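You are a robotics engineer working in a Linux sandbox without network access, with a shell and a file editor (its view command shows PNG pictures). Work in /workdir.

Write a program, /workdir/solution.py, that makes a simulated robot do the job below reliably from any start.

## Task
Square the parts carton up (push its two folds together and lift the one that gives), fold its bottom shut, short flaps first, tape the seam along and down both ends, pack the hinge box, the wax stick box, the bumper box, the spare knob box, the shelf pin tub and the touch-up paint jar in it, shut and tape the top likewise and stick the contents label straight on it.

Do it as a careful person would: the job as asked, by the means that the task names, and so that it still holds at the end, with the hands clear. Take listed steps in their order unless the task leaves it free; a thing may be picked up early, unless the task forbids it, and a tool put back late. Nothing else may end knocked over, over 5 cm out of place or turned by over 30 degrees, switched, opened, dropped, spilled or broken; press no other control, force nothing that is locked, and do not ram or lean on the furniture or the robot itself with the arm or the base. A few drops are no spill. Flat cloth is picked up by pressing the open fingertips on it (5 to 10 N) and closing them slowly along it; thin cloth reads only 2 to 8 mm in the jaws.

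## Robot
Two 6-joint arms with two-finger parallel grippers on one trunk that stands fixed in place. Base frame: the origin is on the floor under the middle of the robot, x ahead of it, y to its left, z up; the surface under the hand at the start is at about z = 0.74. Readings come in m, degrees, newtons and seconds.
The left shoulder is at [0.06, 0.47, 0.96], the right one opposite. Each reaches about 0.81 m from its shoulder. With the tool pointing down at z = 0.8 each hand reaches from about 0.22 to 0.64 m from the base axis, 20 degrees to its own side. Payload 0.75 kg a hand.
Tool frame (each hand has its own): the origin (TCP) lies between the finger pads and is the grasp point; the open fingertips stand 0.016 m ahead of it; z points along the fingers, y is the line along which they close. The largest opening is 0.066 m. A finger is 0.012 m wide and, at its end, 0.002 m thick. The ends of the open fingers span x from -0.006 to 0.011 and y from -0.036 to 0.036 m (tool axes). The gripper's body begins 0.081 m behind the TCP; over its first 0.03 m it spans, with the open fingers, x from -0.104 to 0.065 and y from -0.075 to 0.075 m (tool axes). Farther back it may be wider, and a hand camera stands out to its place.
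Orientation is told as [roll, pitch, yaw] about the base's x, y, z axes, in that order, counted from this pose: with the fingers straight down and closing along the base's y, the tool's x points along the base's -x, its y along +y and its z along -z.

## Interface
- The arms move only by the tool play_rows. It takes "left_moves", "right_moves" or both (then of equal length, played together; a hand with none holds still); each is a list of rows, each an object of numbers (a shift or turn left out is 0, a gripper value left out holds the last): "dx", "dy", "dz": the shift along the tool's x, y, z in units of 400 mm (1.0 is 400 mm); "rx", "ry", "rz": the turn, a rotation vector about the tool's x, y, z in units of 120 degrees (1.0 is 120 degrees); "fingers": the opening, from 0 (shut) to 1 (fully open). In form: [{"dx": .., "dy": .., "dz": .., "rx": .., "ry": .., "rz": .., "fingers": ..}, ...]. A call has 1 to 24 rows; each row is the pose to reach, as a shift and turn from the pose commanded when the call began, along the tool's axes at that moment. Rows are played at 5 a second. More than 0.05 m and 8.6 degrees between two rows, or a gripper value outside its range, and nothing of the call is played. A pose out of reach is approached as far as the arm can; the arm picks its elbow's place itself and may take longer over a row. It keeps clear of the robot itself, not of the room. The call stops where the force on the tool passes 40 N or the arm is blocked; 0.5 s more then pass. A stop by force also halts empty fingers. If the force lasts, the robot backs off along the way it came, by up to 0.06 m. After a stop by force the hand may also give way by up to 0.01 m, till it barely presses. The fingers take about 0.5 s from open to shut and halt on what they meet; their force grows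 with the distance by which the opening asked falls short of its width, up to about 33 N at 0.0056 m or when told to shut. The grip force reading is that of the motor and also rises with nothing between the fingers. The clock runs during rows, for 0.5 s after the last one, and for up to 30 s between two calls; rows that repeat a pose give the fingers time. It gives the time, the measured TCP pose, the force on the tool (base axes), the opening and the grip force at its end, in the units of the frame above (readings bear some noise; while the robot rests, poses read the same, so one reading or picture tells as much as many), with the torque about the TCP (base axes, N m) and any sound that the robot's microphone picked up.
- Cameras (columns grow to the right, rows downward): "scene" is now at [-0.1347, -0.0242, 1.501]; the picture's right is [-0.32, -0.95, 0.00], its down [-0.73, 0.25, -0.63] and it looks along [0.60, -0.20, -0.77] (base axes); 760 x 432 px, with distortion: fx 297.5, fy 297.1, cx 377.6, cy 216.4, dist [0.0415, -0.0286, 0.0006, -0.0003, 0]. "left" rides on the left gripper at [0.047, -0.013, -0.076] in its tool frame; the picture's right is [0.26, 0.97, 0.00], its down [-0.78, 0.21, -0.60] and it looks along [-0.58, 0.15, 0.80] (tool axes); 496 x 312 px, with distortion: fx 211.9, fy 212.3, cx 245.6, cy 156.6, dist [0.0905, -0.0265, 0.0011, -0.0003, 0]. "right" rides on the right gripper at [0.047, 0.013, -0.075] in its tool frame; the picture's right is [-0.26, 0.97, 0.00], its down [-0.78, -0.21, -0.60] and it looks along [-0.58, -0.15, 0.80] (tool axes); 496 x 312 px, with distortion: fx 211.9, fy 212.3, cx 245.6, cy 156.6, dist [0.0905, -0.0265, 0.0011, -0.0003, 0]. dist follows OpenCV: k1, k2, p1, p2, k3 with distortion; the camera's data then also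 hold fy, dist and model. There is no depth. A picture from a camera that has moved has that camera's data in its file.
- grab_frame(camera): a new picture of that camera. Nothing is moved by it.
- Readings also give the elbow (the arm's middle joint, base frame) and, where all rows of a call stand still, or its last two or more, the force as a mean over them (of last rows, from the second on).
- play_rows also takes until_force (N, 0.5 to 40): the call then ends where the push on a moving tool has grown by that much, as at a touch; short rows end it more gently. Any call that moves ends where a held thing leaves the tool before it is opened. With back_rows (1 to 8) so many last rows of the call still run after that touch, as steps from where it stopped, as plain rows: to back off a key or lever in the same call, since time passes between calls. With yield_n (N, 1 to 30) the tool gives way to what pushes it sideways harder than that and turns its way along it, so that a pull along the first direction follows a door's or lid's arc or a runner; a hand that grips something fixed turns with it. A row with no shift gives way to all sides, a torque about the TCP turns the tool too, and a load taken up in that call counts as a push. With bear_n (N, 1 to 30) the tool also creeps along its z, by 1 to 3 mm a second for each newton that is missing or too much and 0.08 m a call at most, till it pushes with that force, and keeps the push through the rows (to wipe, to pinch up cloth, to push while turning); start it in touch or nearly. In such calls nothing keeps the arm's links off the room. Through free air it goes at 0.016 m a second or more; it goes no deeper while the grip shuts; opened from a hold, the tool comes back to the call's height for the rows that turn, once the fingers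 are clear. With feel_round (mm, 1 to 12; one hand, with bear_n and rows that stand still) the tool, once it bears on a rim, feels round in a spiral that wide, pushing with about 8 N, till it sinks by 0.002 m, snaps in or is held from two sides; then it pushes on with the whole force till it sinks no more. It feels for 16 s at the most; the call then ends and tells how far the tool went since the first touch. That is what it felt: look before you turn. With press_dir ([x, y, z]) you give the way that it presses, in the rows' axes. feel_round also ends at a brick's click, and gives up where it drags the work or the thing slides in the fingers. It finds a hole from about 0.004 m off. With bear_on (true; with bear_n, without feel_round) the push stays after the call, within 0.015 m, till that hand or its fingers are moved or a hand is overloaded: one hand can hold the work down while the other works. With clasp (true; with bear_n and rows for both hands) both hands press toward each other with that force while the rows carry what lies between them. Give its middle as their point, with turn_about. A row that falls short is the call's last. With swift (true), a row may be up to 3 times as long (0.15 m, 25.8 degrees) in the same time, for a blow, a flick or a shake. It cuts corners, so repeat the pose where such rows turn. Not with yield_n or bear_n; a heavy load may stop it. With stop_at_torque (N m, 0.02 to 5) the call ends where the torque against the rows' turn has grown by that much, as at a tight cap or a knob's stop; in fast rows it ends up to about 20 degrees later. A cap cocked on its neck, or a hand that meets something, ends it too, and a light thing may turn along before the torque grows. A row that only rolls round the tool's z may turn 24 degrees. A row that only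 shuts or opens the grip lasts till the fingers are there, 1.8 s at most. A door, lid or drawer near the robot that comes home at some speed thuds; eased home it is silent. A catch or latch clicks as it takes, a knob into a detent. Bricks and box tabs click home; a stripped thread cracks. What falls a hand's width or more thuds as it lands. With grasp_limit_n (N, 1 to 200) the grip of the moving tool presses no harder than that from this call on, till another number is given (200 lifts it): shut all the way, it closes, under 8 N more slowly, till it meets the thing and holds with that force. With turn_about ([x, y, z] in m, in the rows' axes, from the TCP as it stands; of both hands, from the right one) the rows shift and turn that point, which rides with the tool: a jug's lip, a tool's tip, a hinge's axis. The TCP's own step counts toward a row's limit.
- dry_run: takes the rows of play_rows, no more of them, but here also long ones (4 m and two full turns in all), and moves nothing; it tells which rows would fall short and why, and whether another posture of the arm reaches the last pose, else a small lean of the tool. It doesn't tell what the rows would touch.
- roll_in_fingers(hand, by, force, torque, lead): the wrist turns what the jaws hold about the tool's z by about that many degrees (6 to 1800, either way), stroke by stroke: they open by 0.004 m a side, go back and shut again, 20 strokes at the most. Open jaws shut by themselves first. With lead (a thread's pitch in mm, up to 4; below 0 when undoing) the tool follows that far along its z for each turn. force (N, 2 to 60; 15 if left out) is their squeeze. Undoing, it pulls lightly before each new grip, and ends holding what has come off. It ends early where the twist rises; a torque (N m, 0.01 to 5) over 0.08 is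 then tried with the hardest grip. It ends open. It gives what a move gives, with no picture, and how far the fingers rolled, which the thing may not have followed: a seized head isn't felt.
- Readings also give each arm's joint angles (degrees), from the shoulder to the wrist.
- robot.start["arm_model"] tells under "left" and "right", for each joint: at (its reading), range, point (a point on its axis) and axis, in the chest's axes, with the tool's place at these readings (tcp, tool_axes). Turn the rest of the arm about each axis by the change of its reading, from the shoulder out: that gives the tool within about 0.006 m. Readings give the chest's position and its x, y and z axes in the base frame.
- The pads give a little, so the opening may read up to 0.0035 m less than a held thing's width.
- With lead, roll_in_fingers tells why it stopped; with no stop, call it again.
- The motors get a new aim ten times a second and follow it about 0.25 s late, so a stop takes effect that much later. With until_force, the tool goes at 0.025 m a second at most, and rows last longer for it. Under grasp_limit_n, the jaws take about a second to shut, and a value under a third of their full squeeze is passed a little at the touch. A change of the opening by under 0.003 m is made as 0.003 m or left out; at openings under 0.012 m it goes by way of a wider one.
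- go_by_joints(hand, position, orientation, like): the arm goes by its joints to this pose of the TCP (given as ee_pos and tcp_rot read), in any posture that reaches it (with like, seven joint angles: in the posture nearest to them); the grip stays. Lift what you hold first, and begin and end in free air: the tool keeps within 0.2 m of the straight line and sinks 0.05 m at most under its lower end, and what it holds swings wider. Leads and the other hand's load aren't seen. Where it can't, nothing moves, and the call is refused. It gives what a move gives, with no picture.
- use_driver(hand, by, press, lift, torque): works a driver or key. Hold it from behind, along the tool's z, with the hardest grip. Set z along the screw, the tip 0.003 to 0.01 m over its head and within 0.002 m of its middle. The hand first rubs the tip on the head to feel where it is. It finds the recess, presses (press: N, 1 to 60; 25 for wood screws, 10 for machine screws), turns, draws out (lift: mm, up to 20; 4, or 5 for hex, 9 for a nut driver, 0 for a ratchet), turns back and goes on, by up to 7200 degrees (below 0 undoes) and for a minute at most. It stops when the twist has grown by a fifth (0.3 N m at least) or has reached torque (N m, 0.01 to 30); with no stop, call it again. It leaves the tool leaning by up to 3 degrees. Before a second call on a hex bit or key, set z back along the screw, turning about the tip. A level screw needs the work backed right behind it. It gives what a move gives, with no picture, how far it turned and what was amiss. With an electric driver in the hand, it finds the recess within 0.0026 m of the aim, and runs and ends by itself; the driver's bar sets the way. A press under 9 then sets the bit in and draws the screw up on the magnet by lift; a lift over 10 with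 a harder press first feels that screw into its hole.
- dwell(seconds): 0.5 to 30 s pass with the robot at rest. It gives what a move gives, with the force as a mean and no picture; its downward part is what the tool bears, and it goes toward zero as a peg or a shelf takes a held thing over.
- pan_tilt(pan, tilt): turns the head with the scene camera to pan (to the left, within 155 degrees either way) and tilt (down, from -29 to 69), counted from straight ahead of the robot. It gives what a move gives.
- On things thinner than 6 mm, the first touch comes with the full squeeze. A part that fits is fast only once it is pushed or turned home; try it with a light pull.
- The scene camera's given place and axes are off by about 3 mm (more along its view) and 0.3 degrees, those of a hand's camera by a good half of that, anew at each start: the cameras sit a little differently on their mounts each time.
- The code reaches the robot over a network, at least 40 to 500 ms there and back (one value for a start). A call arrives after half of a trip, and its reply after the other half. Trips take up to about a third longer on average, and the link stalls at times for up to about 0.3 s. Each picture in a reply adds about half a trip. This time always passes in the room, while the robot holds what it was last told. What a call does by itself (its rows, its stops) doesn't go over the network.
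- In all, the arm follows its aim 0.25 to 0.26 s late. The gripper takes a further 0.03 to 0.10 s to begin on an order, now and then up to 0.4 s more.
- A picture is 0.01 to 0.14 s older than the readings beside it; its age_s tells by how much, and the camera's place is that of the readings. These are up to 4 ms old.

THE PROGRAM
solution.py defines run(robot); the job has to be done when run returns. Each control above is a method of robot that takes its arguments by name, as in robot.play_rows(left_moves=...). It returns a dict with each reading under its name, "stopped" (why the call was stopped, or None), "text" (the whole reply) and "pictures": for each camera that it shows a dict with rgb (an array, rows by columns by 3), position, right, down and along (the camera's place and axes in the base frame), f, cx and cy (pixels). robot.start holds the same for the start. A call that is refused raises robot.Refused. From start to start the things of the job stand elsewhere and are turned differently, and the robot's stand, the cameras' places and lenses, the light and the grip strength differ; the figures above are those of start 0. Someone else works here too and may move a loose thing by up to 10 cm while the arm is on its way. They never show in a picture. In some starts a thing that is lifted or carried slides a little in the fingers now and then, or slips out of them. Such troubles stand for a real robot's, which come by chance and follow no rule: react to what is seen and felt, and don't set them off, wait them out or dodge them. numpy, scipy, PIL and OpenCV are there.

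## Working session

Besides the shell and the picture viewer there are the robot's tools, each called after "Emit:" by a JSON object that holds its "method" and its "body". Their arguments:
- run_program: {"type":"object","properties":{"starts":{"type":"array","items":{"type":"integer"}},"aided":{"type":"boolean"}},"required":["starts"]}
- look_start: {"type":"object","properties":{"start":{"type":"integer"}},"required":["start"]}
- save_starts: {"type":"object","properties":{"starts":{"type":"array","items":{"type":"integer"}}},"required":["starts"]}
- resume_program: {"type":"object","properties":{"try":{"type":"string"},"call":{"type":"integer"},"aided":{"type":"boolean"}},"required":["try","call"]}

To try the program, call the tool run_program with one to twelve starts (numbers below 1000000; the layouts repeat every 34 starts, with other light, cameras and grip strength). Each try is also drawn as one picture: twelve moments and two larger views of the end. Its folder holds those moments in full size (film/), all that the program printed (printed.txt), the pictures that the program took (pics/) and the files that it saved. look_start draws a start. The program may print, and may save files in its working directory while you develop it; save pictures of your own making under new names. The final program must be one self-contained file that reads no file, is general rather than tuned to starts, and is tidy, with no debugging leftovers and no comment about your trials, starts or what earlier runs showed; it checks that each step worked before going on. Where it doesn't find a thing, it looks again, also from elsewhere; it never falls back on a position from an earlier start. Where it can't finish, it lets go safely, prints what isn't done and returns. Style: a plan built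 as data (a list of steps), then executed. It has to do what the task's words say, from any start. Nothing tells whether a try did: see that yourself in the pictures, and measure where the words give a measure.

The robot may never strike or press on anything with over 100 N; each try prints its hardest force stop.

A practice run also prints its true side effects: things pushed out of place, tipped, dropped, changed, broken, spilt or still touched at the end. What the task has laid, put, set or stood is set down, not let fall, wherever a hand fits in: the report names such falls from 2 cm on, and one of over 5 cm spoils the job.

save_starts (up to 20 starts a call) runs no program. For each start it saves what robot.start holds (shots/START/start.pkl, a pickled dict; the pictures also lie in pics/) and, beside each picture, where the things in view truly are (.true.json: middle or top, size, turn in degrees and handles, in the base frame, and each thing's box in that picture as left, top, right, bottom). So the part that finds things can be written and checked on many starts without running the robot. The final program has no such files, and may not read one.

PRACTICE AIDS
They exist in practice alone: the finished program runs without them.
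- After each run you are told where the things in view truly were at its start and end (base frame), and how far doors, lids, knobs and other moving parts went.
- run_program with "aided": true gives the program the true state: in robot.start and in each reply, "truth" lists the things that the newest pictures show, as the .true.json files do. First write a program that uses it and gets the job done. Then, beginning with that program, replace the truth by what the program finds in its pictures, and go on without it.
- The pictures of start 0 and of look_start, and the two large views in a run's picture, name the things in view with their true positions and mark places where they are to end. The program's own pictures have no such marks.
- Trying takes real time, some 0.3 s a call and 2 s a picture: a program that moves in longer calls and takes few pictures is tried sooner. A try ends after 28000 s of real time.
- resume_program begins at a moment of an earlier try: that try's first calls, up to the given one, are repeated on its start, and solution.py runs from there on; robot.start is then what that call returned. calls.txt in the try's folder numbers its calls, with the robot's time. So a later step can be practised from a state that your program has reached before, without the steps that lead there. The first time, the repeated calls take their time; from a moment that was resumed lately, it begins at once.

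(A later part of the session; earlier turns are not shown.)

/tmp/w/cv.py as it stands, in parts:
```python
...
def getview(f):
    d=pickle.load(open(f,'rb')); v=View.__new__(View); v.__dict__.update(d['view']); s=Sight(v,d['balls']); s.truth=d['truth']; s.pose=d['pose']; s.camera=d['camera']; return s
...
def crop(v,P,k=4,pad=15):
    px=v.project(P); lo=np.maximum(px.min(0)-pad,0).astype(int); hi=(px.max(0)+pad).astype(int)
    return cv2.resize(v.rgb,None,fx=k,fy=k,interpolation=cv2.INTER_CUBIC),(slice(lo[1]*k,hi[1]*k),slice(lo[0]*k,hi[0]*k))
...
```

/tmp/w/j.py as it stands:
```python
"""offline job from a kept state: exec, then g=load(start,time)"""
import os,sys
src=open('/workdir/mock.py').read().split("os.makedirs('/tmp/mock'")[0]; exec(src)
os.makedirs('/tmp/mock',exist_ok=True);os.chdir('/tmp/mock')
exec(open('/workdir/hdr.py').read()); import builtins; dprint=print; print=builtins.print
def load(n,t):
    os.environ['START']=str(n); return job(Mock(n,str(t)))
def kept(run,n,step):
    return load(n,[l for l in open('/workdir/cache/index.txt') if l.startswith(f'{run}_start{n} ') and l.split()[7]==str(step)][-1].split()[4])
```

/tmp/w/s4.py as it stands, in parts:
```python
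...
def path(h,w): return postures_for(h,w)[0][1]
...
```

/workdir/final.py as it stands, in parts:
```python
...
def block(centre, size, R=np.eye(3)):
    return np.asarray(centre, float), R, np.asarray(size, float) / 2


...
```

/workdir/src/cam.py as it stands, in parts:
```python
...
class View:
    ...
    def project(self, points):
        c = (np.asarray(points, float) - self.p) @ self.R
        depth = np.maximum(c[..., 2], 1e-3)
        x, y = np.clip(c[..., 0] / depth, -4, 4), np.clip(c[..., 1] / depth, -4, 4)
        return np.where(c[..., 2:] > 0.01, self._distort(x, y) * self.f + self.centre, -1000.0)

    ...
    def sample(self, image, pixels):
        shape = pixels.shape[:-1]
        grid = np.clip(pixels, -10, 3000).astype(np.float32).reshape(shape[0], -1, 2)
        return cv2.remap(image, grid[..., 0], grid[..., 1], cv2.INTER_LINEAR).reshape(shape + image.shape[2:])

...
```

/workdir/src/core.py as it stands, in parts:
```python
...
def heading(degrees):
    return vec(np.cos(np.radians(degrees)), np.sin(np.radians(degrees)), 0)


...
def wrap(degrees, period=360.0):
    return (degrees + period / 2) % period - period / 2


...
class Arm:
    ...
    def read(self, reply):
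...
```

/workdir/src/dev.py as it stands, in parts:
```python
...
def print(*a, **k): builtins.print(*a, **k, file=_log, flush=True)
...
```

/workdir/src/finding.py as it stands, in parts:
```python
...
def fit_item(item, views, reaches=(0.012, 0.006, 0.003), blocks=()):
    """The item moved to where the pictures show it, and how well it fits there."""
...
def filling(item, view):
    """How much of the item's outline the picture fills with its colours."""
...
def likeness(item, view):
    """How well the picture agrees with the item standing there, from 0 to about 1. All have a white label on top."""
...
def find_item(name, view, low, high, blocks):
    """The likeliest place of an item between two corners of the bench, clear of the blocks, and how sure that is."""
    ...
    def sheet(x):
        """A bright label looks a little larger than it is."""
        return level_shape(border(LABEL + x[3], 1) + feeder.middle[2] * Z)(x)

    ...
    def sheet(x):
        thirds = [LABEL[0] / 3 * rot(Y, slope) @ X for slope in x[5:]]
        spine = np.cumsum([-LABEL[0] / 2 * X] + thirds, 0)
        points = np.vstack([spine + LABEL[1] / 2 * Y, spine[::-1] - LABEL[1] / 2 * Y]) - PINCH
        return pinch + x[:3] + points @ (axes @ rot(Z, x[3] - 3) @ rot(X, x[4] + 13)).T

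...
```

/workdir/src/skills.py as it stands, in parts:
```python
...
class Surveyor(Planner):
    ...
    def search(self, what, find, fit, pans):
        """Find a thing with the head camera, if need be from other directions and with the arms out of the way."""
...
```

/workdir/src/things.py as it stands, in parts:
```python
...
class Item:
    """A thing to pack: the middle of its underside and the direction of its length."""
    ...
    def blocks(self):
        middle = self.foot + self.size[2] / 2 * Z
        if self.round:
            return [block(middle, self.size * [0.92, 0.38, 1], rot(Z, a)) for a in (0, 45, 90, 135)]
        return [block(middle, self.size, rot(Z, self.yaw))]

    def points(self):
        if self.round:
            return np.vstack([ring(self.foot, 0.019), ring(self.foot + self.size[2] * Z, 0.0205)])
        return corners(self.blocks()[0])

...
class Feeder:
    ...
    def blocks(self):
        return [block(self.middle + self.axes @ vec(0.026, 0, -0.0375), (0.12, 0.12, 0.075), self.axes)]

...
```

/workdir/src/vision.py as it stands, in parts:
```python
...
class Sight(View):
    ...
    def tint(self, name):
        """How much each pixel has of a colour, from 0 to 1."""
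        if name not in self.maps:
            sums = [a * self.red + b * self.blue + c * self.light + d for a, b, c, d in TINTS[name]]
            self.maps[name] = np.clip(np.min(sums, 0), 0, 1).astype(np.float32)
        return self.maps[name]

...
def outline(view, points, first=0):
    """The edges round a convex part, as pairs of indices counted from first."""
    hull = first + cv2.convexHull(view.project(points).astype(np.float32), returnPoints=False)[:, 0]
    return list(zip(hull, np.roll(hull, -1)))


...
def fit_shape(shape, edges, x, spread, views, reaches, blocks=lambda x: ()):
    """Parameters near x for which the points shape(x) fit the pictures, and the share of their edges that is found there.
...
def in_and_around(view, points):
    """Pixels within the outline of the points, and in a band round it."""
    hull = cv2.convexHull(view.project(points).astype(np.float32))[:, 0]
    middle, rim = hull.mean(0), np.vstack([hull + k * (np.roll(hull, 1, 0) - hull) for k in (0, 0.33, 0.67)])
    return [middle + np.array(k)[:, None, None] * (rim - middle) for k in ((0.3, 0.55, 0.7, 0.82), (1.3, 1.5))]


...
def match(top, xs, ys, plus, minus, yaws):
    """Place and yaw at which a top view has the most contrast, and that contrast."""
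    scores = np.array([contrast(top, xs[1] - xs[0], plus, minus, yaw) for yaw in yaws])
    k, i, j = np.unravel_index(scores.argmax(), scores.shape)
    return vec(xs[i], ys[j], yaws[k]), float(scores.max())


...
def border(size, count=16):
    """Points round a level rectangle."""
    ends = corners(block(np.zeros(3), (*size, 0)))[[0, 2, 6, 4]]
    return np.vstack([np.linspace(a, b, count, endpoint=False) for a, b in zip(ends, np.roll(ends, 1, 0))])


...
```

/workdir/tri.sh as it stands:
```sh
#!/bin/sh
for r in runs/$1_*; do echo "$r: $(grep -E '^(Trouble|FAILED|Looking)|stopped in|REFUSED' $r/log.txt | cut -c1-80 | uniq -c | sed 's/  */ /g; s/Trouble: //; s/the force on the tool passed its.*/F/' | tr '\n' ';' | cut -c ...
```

```bash
cd /workdir; ./tri.sh 092 | cut -c1-200; cat runs/092_start109/log.txt | cut -c1-150; grep -h "label pivot\|label at" runs/092_start*/log.txt | paste - -
```

```text
runs/092_start102:  1 >> REFUSED 182 go_by_joints it found no way there; nothing moved [-17. 16. ; 1 the fingers missed the shelf pin tub;
runs/092_start103:  1 >> 338 ['stopped in row 4 (left hand): F; 1 >> REFUSED 594 go_by_joints it found no way there; nothing moved [ 48. -8. ;
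runs/092_start104:  1 >> REFUSED 188 go_by_joints it found no way there; nothing moved [ 32. 14. ;
runs/092_start105:  1 the carton is not where it was put;
runs/092_start106:  1 >> 91 ['stopped in row 5 (left hand): F; 1 the fingers missed the touch-up paint jar; 1 >> REFUSED 217 go_by_joints it found no way there; nothing moved [ 51. 47. ; 1 >> 224 ['st
runs/092_start109:  4 cannot find the wax stick box; 1 FAILED 1;
runs/092_start110:  1 the left hand finds no grip on the spare knob box; 1 >> REFUSED 130 go_by_joints it found no way there; nothing moved [ -25. 9.;
runs/092_start111:  1 the fingers missed the touch-up paint jar;
runs/092_start112:  1 >> REFUSED 166 go_by_joints it found no way there; nothing moved [ -19. 10.;
runs/092_start113:  1 the fingers missed the shelf pin tub; 1 >> REFUSED 712 go_by_joints it found no way there; nothing moved [ -2. 10. ; 1 >> REFUSED 765 go_by_joints it found no way there; nothing 
runs/092_start114:  1 >> 242 ['stopped in row 5 (left hand): F; 1 >> 481 ['stopped in row 1 (left hand): F;
runs/092_start115:  1 >> REFUSED 163 go_by_joints it found no way there; nothing moved [ -9. 13. ; 1 >> 239 ['stopped in row 4 (left hand): F; 1 >> 455 ['stopped in row 6 (left hand): the held thing l
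== 0 calibrate the arms and cameras t=0 real 0
{'left': np.int64(6), 'right': np.int64(6), 'scene': np.int64(3)} [ 0.4784 -0.2463]
KEEP 0 calibrate the arms and cameras time 128.2 n 58
== 1 find the things t=128 real 90
#67 see label [-1. -2.] 1 [0.73 1.  ]
#67 see hinge box [-1. -1.] 2 [ 0.92 -1.  ]
#67 see wax stick box [-14.   4.] -33 [ 0.08 -1.  ]
#67 see bumper box [ 2. -1.] -0 [ 0.63 -1.  ]
#67 see spare knob box [ 1. -1.] -87 [ 0.8 -1. ]
#67 see shelf pin tub [ 2. -1.] 0 [ 0.86 -1.  ]
#67 see touch-up paint jar [-2. -2.] 0 [ 0.85 -1.  ]
#70 see tape gun [ 0. -0.] -1 [0.72 1.  ]
#73 see flat carton at [ 0.5   -0.281] -101.8 [0.45 0.99]
Trouble: cannot find the wax stick box
#76 see hinge box [-1. -1.] 2 [0.92 0.92]
#76 see bumper box [ 2. -1.] -1 [0.63 0.64]
#76 see spare knob box [ 2. -0.] -83 [0.81 0.87]
#76 see shelf pin tub [ 2. -1.] 0 [0.84 0.94]
#76 see touch-up paint jar [-2. -2.] 0 [0.85 0.99]
#85 see label [-1. -1.] 1 [0.73 1.  ]
#85 see hinge box [-1. -1.] 2 [0.88 0.92]
#85 see wax stick box [-14.   4.] -32 [ 0.09 -1.  ]
#85 see bumper box [ 2. -1.] -1 [0.62 0.63]
#85 see spare knob box [ 3. -1.] -89 [0.74 0.86]
#85 see shelf pin tub [ 3. -1.] 0 [0.86 0.94]
#85 see touch-up paint jar [-2. -2.] 0 [0.85 0.99]
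#88 see tape gun [ 0. -0.] -1 [0.72 1.  ]
#91 see flat carton at [ 0.5   -0.281] -101.8 [0.45 0.99]
Trouble: cannot find the wax stick box
#94 see hinge box [-1. -1.] 2 [0.92 0.92]
#94 see bumper box [ 2. -1.] -1 [0.63 0.64]
#94 see spare knob box [ 3. -1.] -86 [0.75 0.87]
#94 see shelf pin tub [ 3. -1.] 0 [0.83 0.93]
#94 see touch-up paint jar [-1. -2.] 0 [0.89 0.99]
#103 see label [-1. -2.] 1 [0.73 1.  ]
#103 see hinge box [-1. -1.] 2 [0.92 0.92]
#103 see wax stick box [ 5. -2.] -3 [ 0.09 -1.  ]
#103 see bumper box [ 2. -1.] -1 [0.63 0.64]
#103 see spare knob box [ 3. -1.] -86 [0.8  0.87]
#103 see shelf pin tub [ 2. -1.] 0 [0.86 0.94]
#103 see touch-up paint jar [-1. -2.] 0 [0.89 0.99]
#106 see tape gun [ 0. -0.] -1 [0.72 0.98]
#109 see flat carton at [ 0.5   -0.281] -101.8 [0.46 0.99]
Trouble: cannot find the wax stick box
#112 see hinge box [-1. -1.] 2 [0.92 0.92]
#112 see bumper box [ 2. -1.] -1 [0.63 0.64]
#112 see spare knob box [ 2. -0.] -84 [0.81 0.87]
#112 see shelf pin tub [ 2. -1.] 0 [0.85 0.93]
#112 see touch-up paint jar [-2. -2.] 0 [0.85 0.99]
#121 see label [-1. -1.] 0 [0.73 1.  ]
#121 see hinge box [-1. -1.] 2 [0.93 0.93]
#121 see wax stick box [ 6. -2.] -3 [ 0.09 -1.  ]
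#121 see bumper box [ 2. -1.] -1 [0.62 0.64]
#121 see spare knob box [ 2. -1.] -85 [0.81 0.87]
#121 see shelf pin tub [ 2. -1.] 0 [0.82 0.92]
#121 see touch-up paint jar [-2. -2.] 0 [0.85 0.99]
#124 see tape gun [ 0. -0.] -1 [0.72 0.98]
#127 see flat carton at [ 0.5   -0.281] -101.8 [0.45 0.99]
Trouble: cannot find the wax stick box
#130 see hinge box [-1. -1.] 2 [0.92 0.93]
#130 see bumper box [ 2. -1.] -1 [0.63 0.64]
#130 see spare knob box [ 2. -0.] -84 [0.81 0.87]
#130 see shelf pin tub [ 2. -1.] 0 [0.85 0.93]
#130 see touch-up paint jar [-2. -2.] 0 [0.85 0.99]
FAILED 1
  label pivot -0.5418605795501333 0.9583333333333334	  label at [0.0011 0.0477 0.    ] 0.675043360249326
  label pivot -0.3728992657824219 1.0	  label at [0.003 0.046 0.   ] -0.8490310917128809
  label pivot 0.439086790867802 1.0	  label at [0.0008 0.0458 0.    ] 0.39855257156697377
  label pivot 1.2646225105993296 0.92	  label at [0.0018 0.0472 0.    ] 1.3779980025416805
  label pivot 0.4216982095751887 0.9565217391304348	  label at [-0.001   0.0468  0.    ] -0.6170705900263158
  label pivot -0.1546418886687107 0.9583333333333334	  label at [0.0009 0.0481 0.    ] -1.1496335932923643
  label pivot 0.4983582368793306 1.0	  label at [-0.0006  0.0448  0.    ] -0.4369131924519465
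  label pivot 0.5152577788563357 1.0	  label at [0.0029 0.0463 0.    ] -0.02230100445803629
  label pivot 0.16073988054303737 0.9642857142857143	  label at [-0.0004  0.0438  0.    ] -0.9237363767925189
  label pivot 0.345024132011397 0.9583333333333334	  label at [-0.0008  0.0454  0.    ] -0.7642672466057547
  label pivot -1.3961197770381977 1.0	  label at [-0.0015  0.0433  0.    ] -2.2535842177632617
```

```bash
cd /workdir && sed -n 1,62p src/finding.py; cat > /tmp/w/t76.py <<'E'
exec(open('/tmp/w/cv.py').read())
import glob
fs=sorted(glob.glob('/workdir/runs/092_start109/views/*s.pkl')); print([f[-9:] for f in fs])
v=getview(fs[4]); P=np.array([[.3,-.1,.74],[.7,.35,.74],[.3,.35,.74],[.7,-.1,.74]])
im,sl=crop(v,P,4,10)
t=cv2.resize((v.tint('yellow')*255).astype(np.uint8),None,fx=4,fy=4,interpolation=cv2.INTER_CUBIC)
sheet([im[sl],np.dstack([t[sl]]*3)],cols=2)
E
python3 /tmp/w/t76.py
```

```text
# ---------------------------------------------------------------- finding the things

def fit_item(item, views, reaches=(0.012, 0.006, 0.003), blocks=()):
    """The item moved to where the pictures show it, and how well it fits there."""
    def moved(x):
        return Item(item.name, vec(x[0], x[1], item.foot[2]), x[2], item.size)

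    x, share = fit_shape(lambda x: moved(x).points(), lambda view, points: [(item.tint, outline(view, points))],
                         [*item.foot[:2], item.yaw], vec(0.02, 0.02, 0.01 if item.round else 30), views, reaches, lambda x: blocks)
    return moved(x), share


def filling(item, view):
    """How much of the item's outline the picture fills with its colours."""
    inner = in_and_around(view, item.points())[0].reshape(-1, 2)
    inner = inner[view.shows(inner, 1)]
    if len(inner) < 20:
        return 0.0
    own, grey = (view.sample(view.tint(tint), inner) for tint in (item.tint, "grey"))
    return own.mean() if item.round else min(1.0, own.mean() / 0.3) * np.maximum(own, grey).mean()


def likeness(item, view):
    """How well the picture agrees with the item standing there, from 0 to about 1. All have a white label on top."""
    around = view.sample(view.tint(item.tint), in_and_around(view, item.points())[1]).mean()
    label, rim = (view.sample(view.light, view.project(ring(item.foot + item.size[2] * Z, r))) for r in (0.007, 0.0175))
    top = np.clip(0.3 + 3 * np.sort(label)[-5], 0, 1)
    if not item.round:
        return (filling(item, view) - around) * (0.5 + 0.5 * top)
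    top *= np.clip(0.5 + (4 if item.name == TUB else -4) * (rim.mean() - 0.05), 0, 1)
    return (filling(item, view) - 0.6 * around) * (0.2 + 0.8 * top)


def find_item(name, view, low, high, blocks):
    """The likeliest place of an item between two corners of the bench, clear of the blocks, and how sure that is."""
    sample = Item(name, np.zeros(3), 0)
    xs, ys = grid(low, high, 0.003)
    own, white = (view.top_view(view.tint(tint), xs, ys, TABLE + sample.size[2]) for tint in (sample.tint, "white"))
    label, rim, around = (ring(0, size[0] / 2) if sample.round else border(size)
                          for size in (0.35 * sample.size[:2], sample.size[:2] - 0.006, sample.size[:2] + 0.018))
    yaws = range(0, 1 if sample.round else 180, 12)
    scores = np.array([contrast(own, 0.003, rim, around, yaw) + 0.5 * contrast(white, 0.003, label, around if name == TUB else rim, yaw)
                       for yaw in yaws])

    def is_free(item):
        return distances(item.blocks()[0][0][None], stacked(blocks))[0] > 0.012 and view.sees(item.points(), blocks).mean() > 0.2

    options = [(0.0, sample)]
    guesses = [Item(name, vec(xs[i], ys[j], TABLE), yaws[scores[:, i, j].argmax()]) for i, j in peaks(scores.max(0), 40, 5)]
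    for guess in sorted(filter(is_free, guesses), key=lambda guess: -likeness(guess, view))[:5]:
        for step in (0.006, 0.004):
            guess = max((Item(name, guess.foot + vec(dx, dy, 0), guess.yaw + turn) for turn in (0, -6, 6)[:len(yaws)]
                         for dx in (0, -step, step) for dy in (0, -step, step)), key=lambda item: likeness(item, view))
        if likeness(guess, view) > max(0.2, 0.8 * options[-1][0]):
            fitted, share = fit_item(guess, [view], blocks=blocks)
            if is_free(fitted):
                options = sorted(options + [(share * likeness(fitted, view), fitted)], key=lambda option: option[0])
    return options[-1][::-1]


['0004s.pkl', '0007s.pkl', '0010s.pkl', '0061s.pkl', '0064s.pkl', '0067s.pkl', '0070s.pkl', '0073s.pkl', '0076s.pkl', '0079s.pkl', '0082s.pkl', '0085s.pkl', '0088s.pkl', '0091s.pkl', '0094s.pkl', '0097s.pkl', '0100s.pkl', '0103s.pkl', '0106s.pkl', '0109s.pkl', '0112s.pkl', '0115s.pkl', '0118s.pkl', '0121s.pkl', '0124s.pkl', '0127s.pkl', '0130s.pkl']
```

View /tmp/a.png

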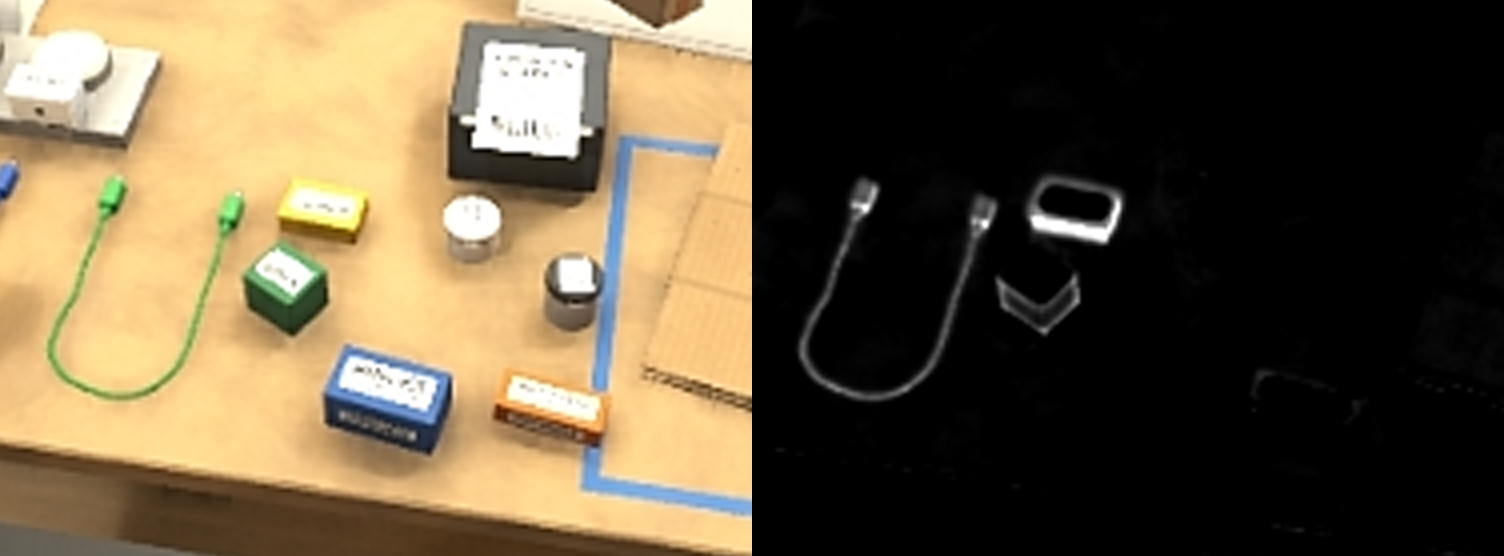

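```bash
cd /workdir && grep -h "^#67 see\|^#6[0-9] see" runs/08[7-9]_start*/log.txt runs/09*_start*/log.txt | grep -v label | python3 -c "
import sys,re,collections
D=collections.defaultdict(list)
for l in sys.stdin:
    m=re.match(r'#\d+ see ([a-z -]+) \[.*\[ *(\S+)',l)
    if m: D[m.group(1)].append(float(m.group(2)))
for k,v in D.items(): print(k,len(v),sorted(v)[:12])
"
sed -n '/^def in_and_around/,/^def /p' src/vision.py
cat > /tmp/w/t76.py <<'E'
exec(open('/tmp/w/cv.py').read())
import glob
v=getview('/workdir/runs/092_start109/views/0064s.pkl'); t=v.truth[WAX]; it=Item(WAX,vec(*t['centre'][:2],TABLE),t['yaw'])
P=it.points()
im,sl=crop(v,P,14,8)
ims=[im[sl]]
for m in (v.tint('orange'),v.tint('grey'),np.clip(.5+v.red,0,1),np.clip(.5+v.blue,0,1)):
    t=cv2.resize((m*255).astype(np.uint8),None,fx=14,fy=14,interpolation=cv2.INTER_CUBIC); ims.append(np.dstack([t[sl]]*3))
sheet(ims,cols=3)
inner=in_and_around(v,P)[0].reshape(-1,2)
own,grey=(v.sample(v.tint(t),inner) for t in ('orange','grey'))
print(own.mean(),np.maximum(own,grey).mean(),filling(it,v),likeness(it,v),fit_item(it,[v])[1])
E
python3 /tmp/w/t76.py
```

```text
hinge box 72 [0.76, 0.78, 0.78, 0.79, 0.82, 0.82, 0.82, 0.82, 0.85, 0.85, 0.86, 0.86]
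wax stick box 72 [0.08, 0.25, 0.34, 0.34, 0.34, 0.36, 0.45, 0.47, 0.49, 0.49, 0.5, 0.5]
bumper box 72 [0.27, 0.38, 0.43, 0.48, 0.48, 0.48, 0.5, 0.51, 0.52, 0.52, 0.52, 0.54]
spare knob box 72 [0.5, 0.6, 0.61, 0.61, 0.61, 0.63, 0.63, 0.66, 0.67, 0.67, 0.69, 0.69]
shelf pin tub 72 [0.42, 0.55, 0.58, 0.65, 0.66, 0.66, 0.68, 0.68, 0.69, 0.69, 0.7, 0.7]
touch-up paint jar 72 [0.42, 0.44, 0.44, 0.46, 0.46, 0.49, 0.51, 0.52, 0.55, 0.56, 0.69, 0.71]
def in_and_around(view, points):
    """Pixels within the outline of the points, and in a band round it."""
    hull = cv2.convexHull(view.project(points).astype(np.float32))[:, 0]
    middle, rim = hull.mean(0), np.vstack([hull + k * (np.roll(hull, 1, 0) - hull) for k in (0, 0.33, 0.67)])
    return [middle + np.array(k)[:, None, None] * (rim - middle) for k in ((0.3, 0.55, 0.7, 0.82), (1.3, 1.5))]


def contrast(top, step, plus, minus, yaw):
0.18550502 0.653622 0.40416718 0.4024124 0.5
```

View /tmp/a.png

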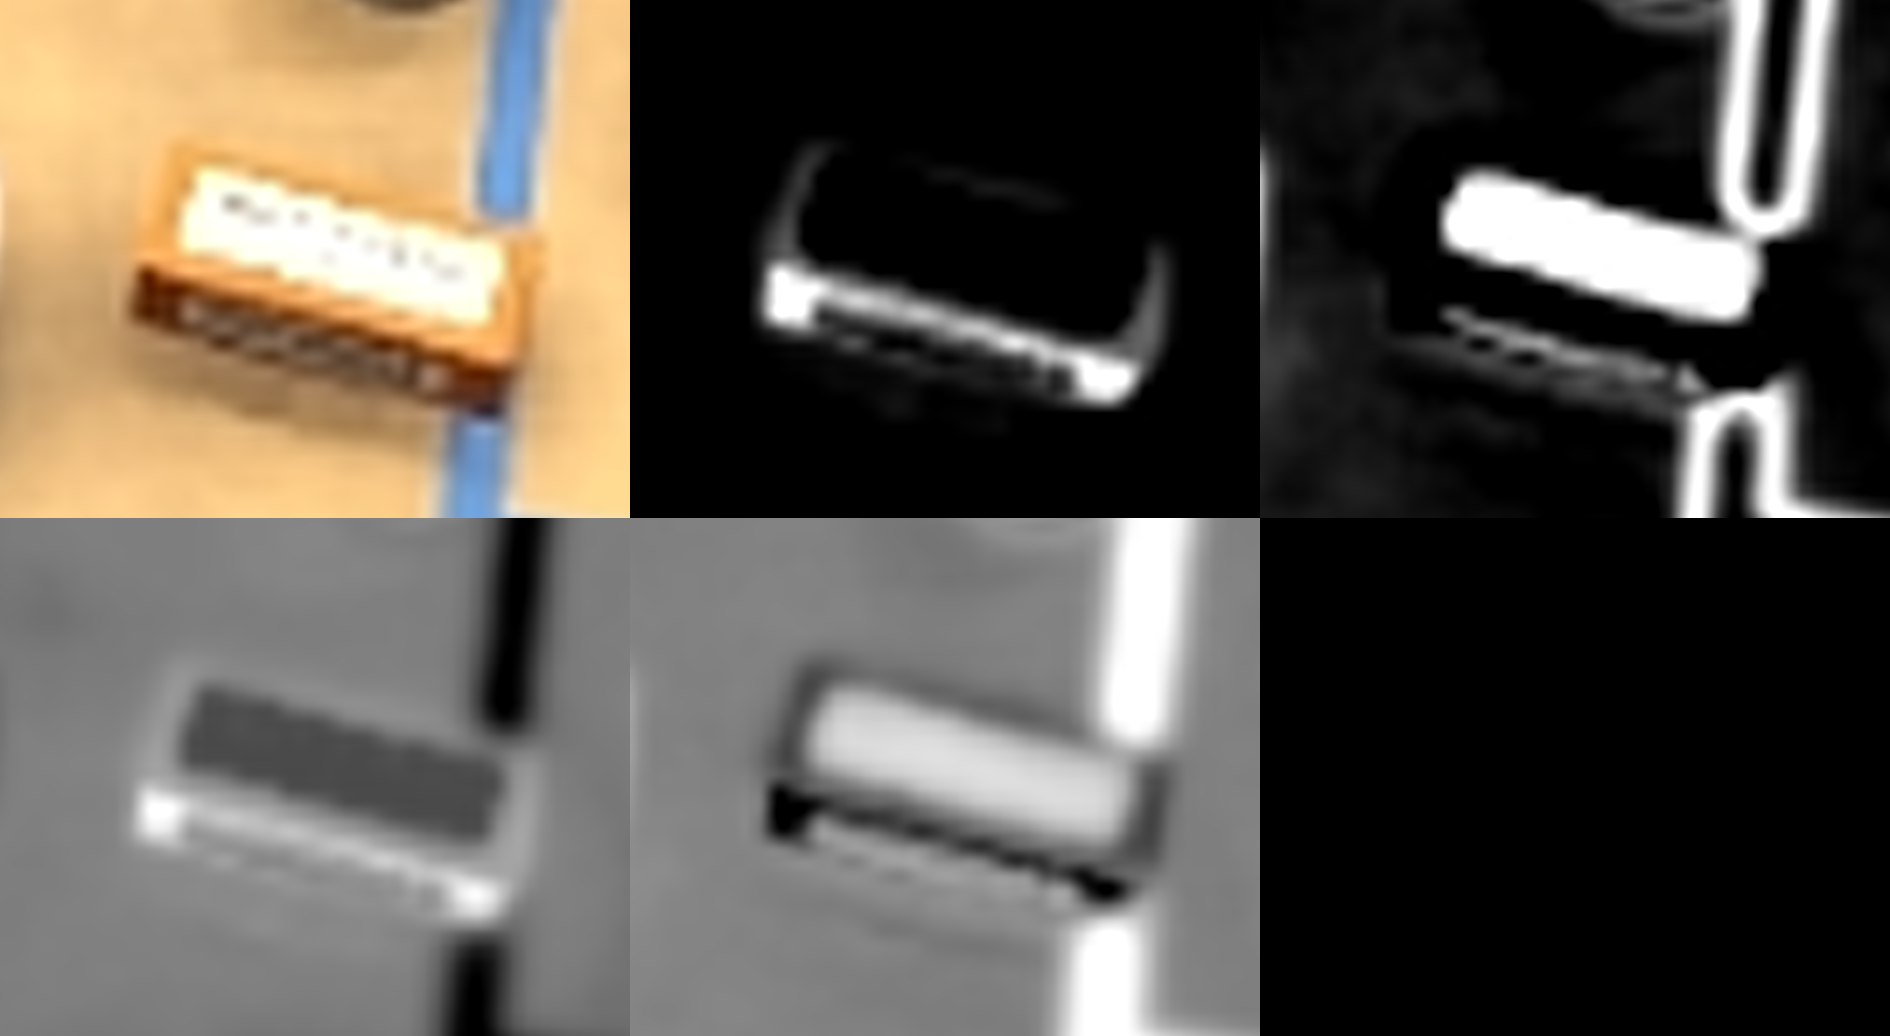

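```bash
cd /workdir && cat > /tmp/w/t77.py <<'E'
exec(open('/tmp/w/cv.py').read())
import glob,re
ims=[]
for name in (HINGES,WAX,BUMPERS,KNOB):
  n=0
  for d in sorted(glob.glob('/workdir/runs/092_start*')):
    m=re.search(r'#(\d+) see '+name+r' .*\n#\d+ pick l',open(d+'/log.txt').read())
    if not m: continue
    v=getview(f'{d}/views/{int(m.group(1)):04d}l.pkl'); t=v.truth[name]; sz=vec(*ITEMS[name][1])
    a,b=np.meshgrid(np.arange(-.05,.05,.00025),np.arange(.03,-.03,-.00025))
    P=vec(*t['centre'][:2],TABLE+sz[2])+a[...,None]*heading(t['yaw'])+b[...,None]*heading(t['yaw']+90)
    im=np.ascontiguousarray(v.sample(v.rgb,v.project(P))).astype(np.uint8)
    w=v.sample(v.tint('white'),v.project(P))>.5; w&=(abs(a)<sz[0]/2)&(abs(b)<sz[1]/2)
    print(name,t['size'],np.round([np.percentile(a[w],[.5,99.5]),np.percentile(b[w],[.5,99.5])],4).tolist())
    cv2.rectangle(im,(int(200-sz[0]*2000),int(120-sz[1]*2000)),(int(200+sz[0]*2000),int(120+sz[1]*2000)),(255,0,255))
    ims.append(im); n+=1
    if n==4: break
sheet(ims,cols=4)
E
python3 /tmp/w/t77.py
```

```text
hinge box [0.078, 0.044, 0.04] [[-0.0387, 0.0313], [-0.0143, 0.014]]
hinge box [0.078, 0.044, 0.04] [[-0.0292, 0.0335], [-0.012, 0.0135]]
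hinge box [0.078, 0.044, 0.04] [[-0.0327, 0.0375], [-0.0218, 0.0132]]
hinge box [0.078, 0.044, 0.04] [[-0.032, 0.0305], [-0.0133, 0.0115]]
wax stick box [0.075, 0.032, 0.022] [[-0.0302, 0.029], [-0.008, 0.01]]
wax stick box [0.075, 0.032, 0.022] [[-0.0307, 0.0293], [-0.008, 0.0102]]
wax stick box [0.075, 0.032, 0.022] [[-0.0292, 0.0305], [-0.0068, 0.0112]]
wax stick box [0.075, 0.032, 0.022] [[-0.0287, 0.0367], [-0.008, 0.01]]
bumper box [0.062, 0.04, 0.02] [[-0.0251, 0.0233], [-0.012, 0.0092]]
bumper box [0.062, 0.04, 0.02] [[-0.025, 0.0238], [-0.0098, 0.0117]]
bumper box [0.062, 0.04, 0.02] [[-0.023, 0.0258], [-0.0123, 0.0092]]
bumper box [0.062, 0.04, 0.02] [[-0.0247, 0.0236], [-0.0103, 0.011]]
spare knob box [0.046, 0.042, 0.04] [[-0.0197, 0.0225], [-0.019, 0.0192]]
spare knob box [0.046, 0.042, 0.04] [[-0.0182, 0.0195], [-0.0135, 0.0107]]
spare knob box [0.046, 0.042, 0.04] [[-0.0178, 0.0195], [-0.01, 0.0137]]
spare knob box [0.046, 0.042, 0.04] [[-0.0192, 0.018], [-0.0118, 0.0117]]
```

View /tmp/a.png

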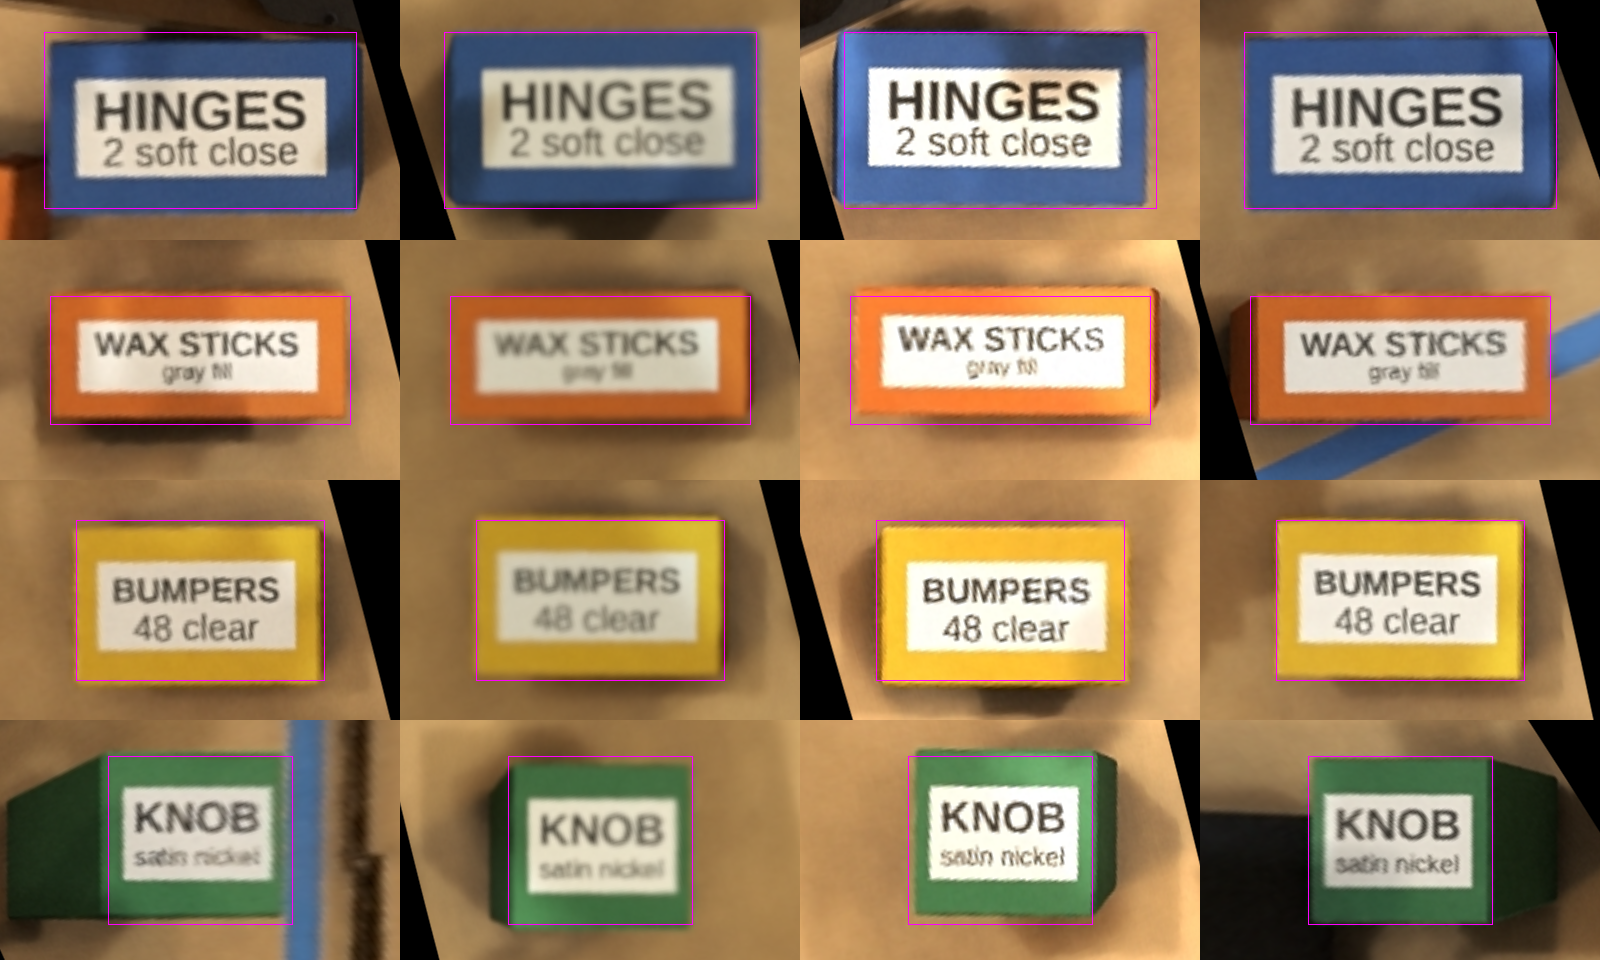

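```bash
cd /workdir && cat > /tmp/w/t78.py <<'E'
exec(open('/tmp/w/cv.py').read())
import glob,re,sys,os
from multiprocessing import Pool
if len(sys.argv)>1: exec(open(sys.argv[1]).read())
def one(d):
    log=open(d+'/log.txt').read(); out=[]
    m=re.search(r'\} \[ *(\S+) +(\S+?) *\]',log); mark=vec(float(m.group(1)),float(m.group(2)),TABLE)
    seen=set()
    for n,name in re.findall(r'#(\d+) see ((?:hinge|wax stick|bumper|spare knob) box)',log):
        if name not in (WAX,BUMPERS,HINGES): continue
        n=int(n); fs=glob.glob(f'{d}/views/{n:04d}?.pkl')
        if not fs: continue
        f=fs[0]
        if f[-5]=='s':
            if name in seen: continue
            seen.add(name); f=f'{d}/views/{n-3:04d}s.pkl'
            if not os.path.exists(f): continue
        v=getview(f); t=v.truth.get(name)
        if not t: continue
        c=vec(*t['centre'][:2],TABLE)
        bl=[b for k,u in v.truth.items() if k in ITEMS and k!=name for b in Item(k,vec(*u['centre'][:2],TABLE),u['yaw']).blocks()]+[block((2,2,2),(.1,.1,.1))]
        lo,hi=(mark+vec(-.18,-.05,0),(.72,.8)) if f[-5]=='s' else (c-.13,c+.13)
        it,sure=find_item(name,v,lo,hi,bl)
        out.append((name,f[-5]=='s',d[-12:]+':'+f[-9:-4],np.linalg.norm(it.foot-c)*1000,abs(wrap(it.yaw-t['yaw'],180)),sure))
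    return out
ds=sorted(glob.glob('/workdir/runs/089_start*')+glob.glob('/workdir/runs/09[0-2]_start*'))
with Pool(2) as p: R_=sum(p.map(one,ds),[])
for name in (WAX,BUMPERS,HINGES):
  for sc in (True,False):
    r=[x for x in R_ if x[0]==name and x[1]==sc]; a=np.array([x[3:] for x in r])
    print(name,'scene' if sc else 'hand',len(r),'err',np.percentile(a[:,0],[50,90,100]).round(1),'yaw',np.percentile(a[:,1],[50,90,100]).round(1),'sure',np.sort(a[:,2])[:6].round(2),[x[2] for x in r if x[3]>8 or x[5]<.25])
E
cat > /tmp/w/v1.py <<'E'
def fit_item(item, views, reaches=(0.012, 0.006, 0.003), blocks=()):
    def moved(x):
        return Item(item.name, vec(x[0], x[1], item.foot[2]), x[2], item.size)
    def shape(x):
        label = border(item.size[:2] * [0.8, 0.55], 1) @ rot(Z, x[2]).T + vec(x[0], x[1], item.foot[2] + item.size[2])
        return np.vstack([label, moved(x).points()])
    def edges(view, points):
        return [(item.tint, outline(view, points[4:], 4))] + [("grey", outline(view, points[:4]))] * (not item.round and item.name != KNOB)
    x, share = fit_shape(shape, edges, [*item.foot[:2], item.yaw], vec(0.02, 0.02, 0.01 if item.round else 30), views, reaches, lambda x: blocks)
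    return moved(x), share
E
sed -n '/^def border/,/^def /p;/^def outline/,/^def /p' src/vision.py; time python3 /tmp/w/t78.py;  python3 /tmp/w/t78.py /tmp/w/v1.py
```

```text
def outline(view, points, first=0):
    """The edges round a convex part, as pairs of indices counted from first."""
    hull = first + cv2.convexHull(view.project(points).astype(np.float32), returnPoints=False)[:, 0]
    return list(zip(hull, np.roll(hull, -1)))


def edge_points(view, points, edges, blocks=(), spacing=4.0):
def border(size, count=16):
    """Points round a level rectangle."""
    ends = corners(block(np.zeros(3), (*size, 0)))[[0, 2, 6, 4]]
    return np.vstack([np.linspace(a, b, count, endpoint=False) for a, b in zip(ends, np.roll(ends, 1, 0))])


def peaks(image, count, apart):
wax stick box scene 48 err [2.7 4.5 7.2] yaw [0.7 1.9 4.8] sure [0.09 0.25 0.28 0.34 0.48 0.5 ] ['/091_start72:0064s', '092_start109:0064s']
wax stick box hand 117 err [1.6 2.7 3.3] yaw [0.3 0.6 1.9] sure [0.3  0.38 0.57 0.64 0.68 0.7 ] []
bumper box scene 48 err [4.4 6.6 8.2] yaw [1.1 3.7 4.9] sure [0.27 0.38 0.48 0.48 0.5  0.51] ['/090_start87:0064s']
bumper box hand 109 err [ 1.8  3.5 49.8] yaw [ 0.3  0.6 12.9] sure [0.02 0.57 0.62 0.71 0.73 0.74] ['/091_start72:0140l']
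hinge box scene 48 err [2.1 3.8 4.8] yaw [1.9 4.5 5.9] sure [0.78 0.79 0.82 0.82 0.82 0.85] []
hinge box hand 98 err [1.6 2.6 3.4] yaw [0.2 0.5 0.7] sure [0.62 0.63 0.64 0.65 0.65 0.66] []
wax stick box scene 48 err [2.  3.1 5.3] yaw [0.5 1.  1.7] sure [0.29 0.39 0.46 0.47 0.51 0.51] []
wax stick box hand 117 err [1.6 2.7 3.3] yaw [0.2 0.5 2. ] sure [0.31 0.39 0.68 0.71 0.73 0.75] []
bumper box scene 48 err [3.1 4.9 6.1] yaw [1.3 3.2 6.5] sure [0.32 0.41 0.48 0.51 0.52 0.52] []
bumper box hand 109 err [ 1.8  3.3 50.3] yaw [0.2 0.6 9.8] sure [0.02 0.71 0.76 0.77 0.77 0.8 ] ['/091_start72:0140l']
hinge box scene 48 err [1.8 2.8 3.8] yaw [0.6 1.7 2. ] sure [0.7  0.77 0.77 0.83 0.83 0.83] []
hinge box hand 98 err [1.6 2.5 3.2] yaw [0.3 0.5 0.7] sure [0.58 0.62 0.63 0.63 0.64 0.66] []
real	2m29.806s
user	4m35.947s
sys	0m1.551s
```

```bash
cd /workdir && grep -n "#140\|#13[0-9] \|#14[0-9] " -A1 runs/091_start72/log.txt | head -20; cat > /tmp/w/t79.py <<'E'
exec(open('/tmp/w/cv.py').read())
import glob
out=[]
for d in sorted(glob.glob('/workdir/runs/08[7-9]_start*')+glob.glob('/workdir/runs/09[0-2]_start*')):
    r=[]
    for f in ('0010s','0016l','0040r'):
        fs=glob.glob(f'{d}/views/{f}.pkl') or sorted(glob.glob(f'{d}/views/*{f[-1]}.pkl'))[1:2]
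        v=getview(fs[0]); w=(abs(v.red)<.05)&(abs(v.blue)<.08)&(abs(v.light)<.3); r.append(np.percentile(v.rgb[w][:,0],70) if w.sum()>100 else -1)
    out.append((r,d[-12:]))
for k in range(3): print([(int(r[k]),d) for r,d in sorted(out,key=lambda o:o[0][k])[:3]+sorted(out,key=lambda o:o[0][k])[-5:]])
v=getview('/workdir/runs/091_start72/views/0140l.pkl'); print(v.truth[BUMPERS]); sheet([v.rgb])
E
python3 /tmp/w/t79.py
```

```text
44:#134 see bumper box [3. 0.] -0 [0.59 0.59]
45:#134 see spare knob box [2. 0.] -89 [0.77 0.83]
46:#134 see touch-up paint jar [3. 1.] 0 [0.83 0.97]
47-KEEP 4 set the items aside time 228.3 n 134
--
50:#140 see bumper box [ 29. -40.] 12 [0.02 0.  ]
51-Trouble: the bumper box is not where it was
52:#142 see hinge box [3. 2.] 3 [0.83 0.92]
53:#142 see wax stick box [0. 1.] -2 [0.4  0.74]
54:#142 see bumper box [3. 0.] -0 [0.59 0.  ]
55:#142 see spare knob box [2. 0.] 90 [0.82 0.82]
56:#142 see shelf pin tub [2. 1.] 0 [0.86 0.97]
57:#142 see touch-up paint jar [1. 1.] 0 [0.85 0.97]
58-  grip left 0.0133 -60 [  0. -15.   0.] [0.475 0.355 0.74 ] 0
59:#145 see bumper box [-1. -1.] -0 [0.76 0.96]
60:#147 pick l p[0.433 0.009 0.761] e[ 0. -0.  2.] dq[-0.1 -0.2 -0.   0.2  0.2 -0.3] F[-6.  8.  1.] o0.06
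61-  there bumper box 0.97
[(172, '/089_start49'), (175, 's/087_start4'), (177, 's/087_start3'), (224, '092_start102'), (230, '/091_start78'), (234, '/090_start75'), (237, '/091_start72'), (250, '092_start109')]
[(144, '/089_start42'), (155, '/090_start82'), (158, '092_start113'), (224, '/088_start45'), (229, '/089_start52'), (237, '/091_start81'), (238, '/091_start68'), (247, '092_start104')]
[(159, 's/087_start3'), (167, '/090_start79'), (168, '/088_start34'), (224, '/090_start75'), (226, '092_start110'), (228, '/089_start47'), (228, '/090_start69'), (229, '/088_start40')]
{'name': 'bumper box', 'centre': [0.434, 0.01, 0.75], 'size': [0.062, 0.04, 0.02], 'yaw': 120.0, 'tilt': 0, 'foot_top_z': [0.74, 0.76]}
```

View /tmp/a.png

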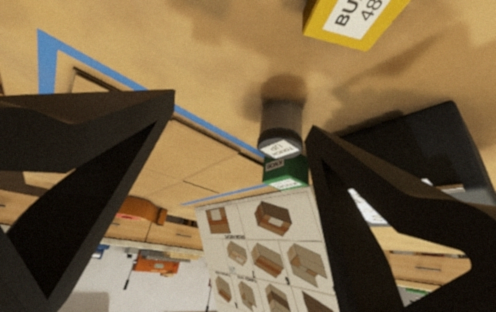

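```bash
cd /workdir && for f in runs/08[6-9]_start*/log.txt runs/09*_start*/log.txt; do awk -v f=$f '/^== /{s=$0} /held thing l|slipped out/{print f, s, substr($0,1,60)}' $f; done | grep -v "Trouble" | cut -c6-150; grep -n "held thing" -B6 -A22 runs/092_start115/log.txt | cut -c1-170; sed -n '/^def share_inside/,/^def /p' src/finding.py
```

```text
087_start1/log.txt == 11 tape the bottom t=1059 real 981    >> 574 ['stopped in row 9 (right hand): the held thing le
087_start14/log.txt == 18 pack the spare knob box t=1387 real 1193    >> 696 ['stopped in row 5 (left hand): the held thing lef
087_start8/log.txt == 15 pack the hinge box t=1146 real 1012    >> 521 ['heard: thud', 'stopped in row 8 (left hand): the
088_start37/log.txt == 11 tape the bottom t=627 real 626    >> 397 ['heard: thud', 'stopped in row 5 (right hand): th
088_start45/log.txt == 6 set the items aside t=249 real 285    >> 158 ['stopped in row 5 (left hand): the held thing lef
089_start34/log.txt == 21 tape the top t=1434 real 1409    >> 749 ['heard: thud', 'stopped in row 6 (right hand): th
089_start39/log.txt == 7 set the items aside t=342 real 329    >> 185 ['stopped in row 5 (left hand): the held thing lef
089_start39/log.txt == 16 pack the hinge box t=1083 real 1077    >> 515 ['stopped in row 5 (left hand): the held thing lef
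089_start48/log.txt == 16 pack the hinge box t=1158 real 1207    >> 637 ['heard: thud', 'stopped in row 11 (left hand): th
091_start68/log.txt == 2 set the items aside t=132 real 145    >> 83 ['stopped in row 5 (left hand): the held thing left
091_start85/log.txt == 5 set the items aside t=288 real 253    >> 180 ['stopped in row 5 (left hand): the held thing lef
092_start115/log.txt == 14 pack the wax stick box t=815 real 677    >> 455 ['stopped in row 6 (left hand): the held thing lef
231-#440 see carton at [ 0.358 -0.002] -78.2 sh 1 fl [ 2. -0.] err [-0. -6. -0.] 0.0 sh 1.9 true 0 0 [0.99]
232-#447 see wax stick box [-0. -3.] 0 [0.91 0.97]
233-#450 pick l p[0.435 0.314 0.761] e[ 0. -1.  1.] dq[-0.  -0.1 -0.1 -0.4  0.1  0.3] F[-4.  1.  0.] o0.052
234-  there wax stick box 0.98
235-  width 0.0309
236-#454 see carton at [ 0.358 -0.002] -78.1 sh 1 fl [ 2. -0.] err [-1. -6. -0.] 0.4 sh 2.1 true 0 [0.98]
237:   >> 455 ['stopped in row 6 (left hand): the held thing left the tool; the commanded pose is now the measured one']
238-Trouble: something slipped out of the left hand
239-#461 see hinge box [3. 0.] 4 [0.91 0.95]
240-#461 see wax stick box [ 2. -3.] -2 [0.49 0.  ]
241-#461 see bumper box [5. 6.] 4 [0.42 0.62]
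242-#461 see spare knob box [ 4. -3.] -1 [0.63 0.82]
243-#461 see shelf pin tub [ 2. -3.] 0 [0.92 0.93]
244-#461 see touch-up paint jar [-1. -2.] 0 [0.69 0.9 ]
245-#464 see carton at [ 0.358 -0.001] -77.7 sh 1 fl [ 1. -0.] err [-1. -4. -0.] 0.2 sh 2.0 true 0 [0.99]
246-#465 see carton at [ 0.358 -0.002] -78.0 sh 1 fl [ 2. -0.] err [-1. -5. -0.] -0.1 sh 2.1 true 0 [1.]
247-#468 see wax stick box [-0. -3.] -1 [0.89 0.88]
248-#470 pick l p[0.409 0.238 0.761] e[-1. -2.  2.] dq[-0.2 -0.2 -0.  -0.1  0.3  0.1] F[-1.  0. -0.] o0.0517
249-  there wax stick box 0.96
250-  width 0.0309
251-#474 see carton at [ 0.358 -0.002] -77.9 sh 2 fl [ 2. -0.] err [-1. -5. -0.] 0.0 sh 2.3 true 0 [1.]
252-#478 see carton at [ 0.36  -0.002] -77.7 sh 2 fl [2. 2.] err [ 2. -5. -0.] 0.5 sh 2.5 true 0 0 0 1 [0.99]
253-#483 in l p[0.353 0.043 0.815] e[0. 2. 0.] dq[ 0.1 -0.4  0.7  0.1 -0.4 -0.4] F[ 2. -4. -1.] o0.0309
254-#485 in l p[0.353 0.042 0.777] e[-0.  1.  1.] dq[ 0.  -0.2  0.2 -0.   0.1  0.2] F[ 0. -0.  1.] o0.0309
255-#487 at l p[0.352 0.054 0.769] e[ 1. -0.  3.] dq[ 0.1 -0.4  0.1 -0.1 -0.1  0.1] F[-4.  8.  2.] o0.0309
256-  inside 0.9166666666666666
257-   IN wax stick box du0 da0 yaw-0 tilt0 [ 7. 29.]
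258-KEEP 14 pack the wax stick box time 910.8 n 493
259-== 15 pack the bumper box t=911 real 748
def share_inside(item, K, view):
    """How well the item fits a picture of the open carton's inside: in its berth, or else anywhere on the floor."""
    berth = BERTHS[item.name]
    floor = np.array([K.at(along, across, -0.095) for along in np.arange(-0.1, 0.11, 0.02) for across in np.arange(-0.06, 0.07, 0.02)])
    view.balance(floor)
    guesses = [Item(item.name, place, K.yaw + turn, item.size) for place in floor for turn in range(0, 1 if item.round else 180, 45)]
    guesses.sort(key=lambda guess: -filling(guess, view))
    best = 0.0
    for guess in [Item(item.name, (*K.at(berth.last, berth.across)[:2], TABLE + berth.level), K.yaw, item.size)] + guesses[:30]:
        best = max(best, fit_item(guess, [view], blocks=K.blocks())[1])
        if best > 0.7:
            break
    return best
```

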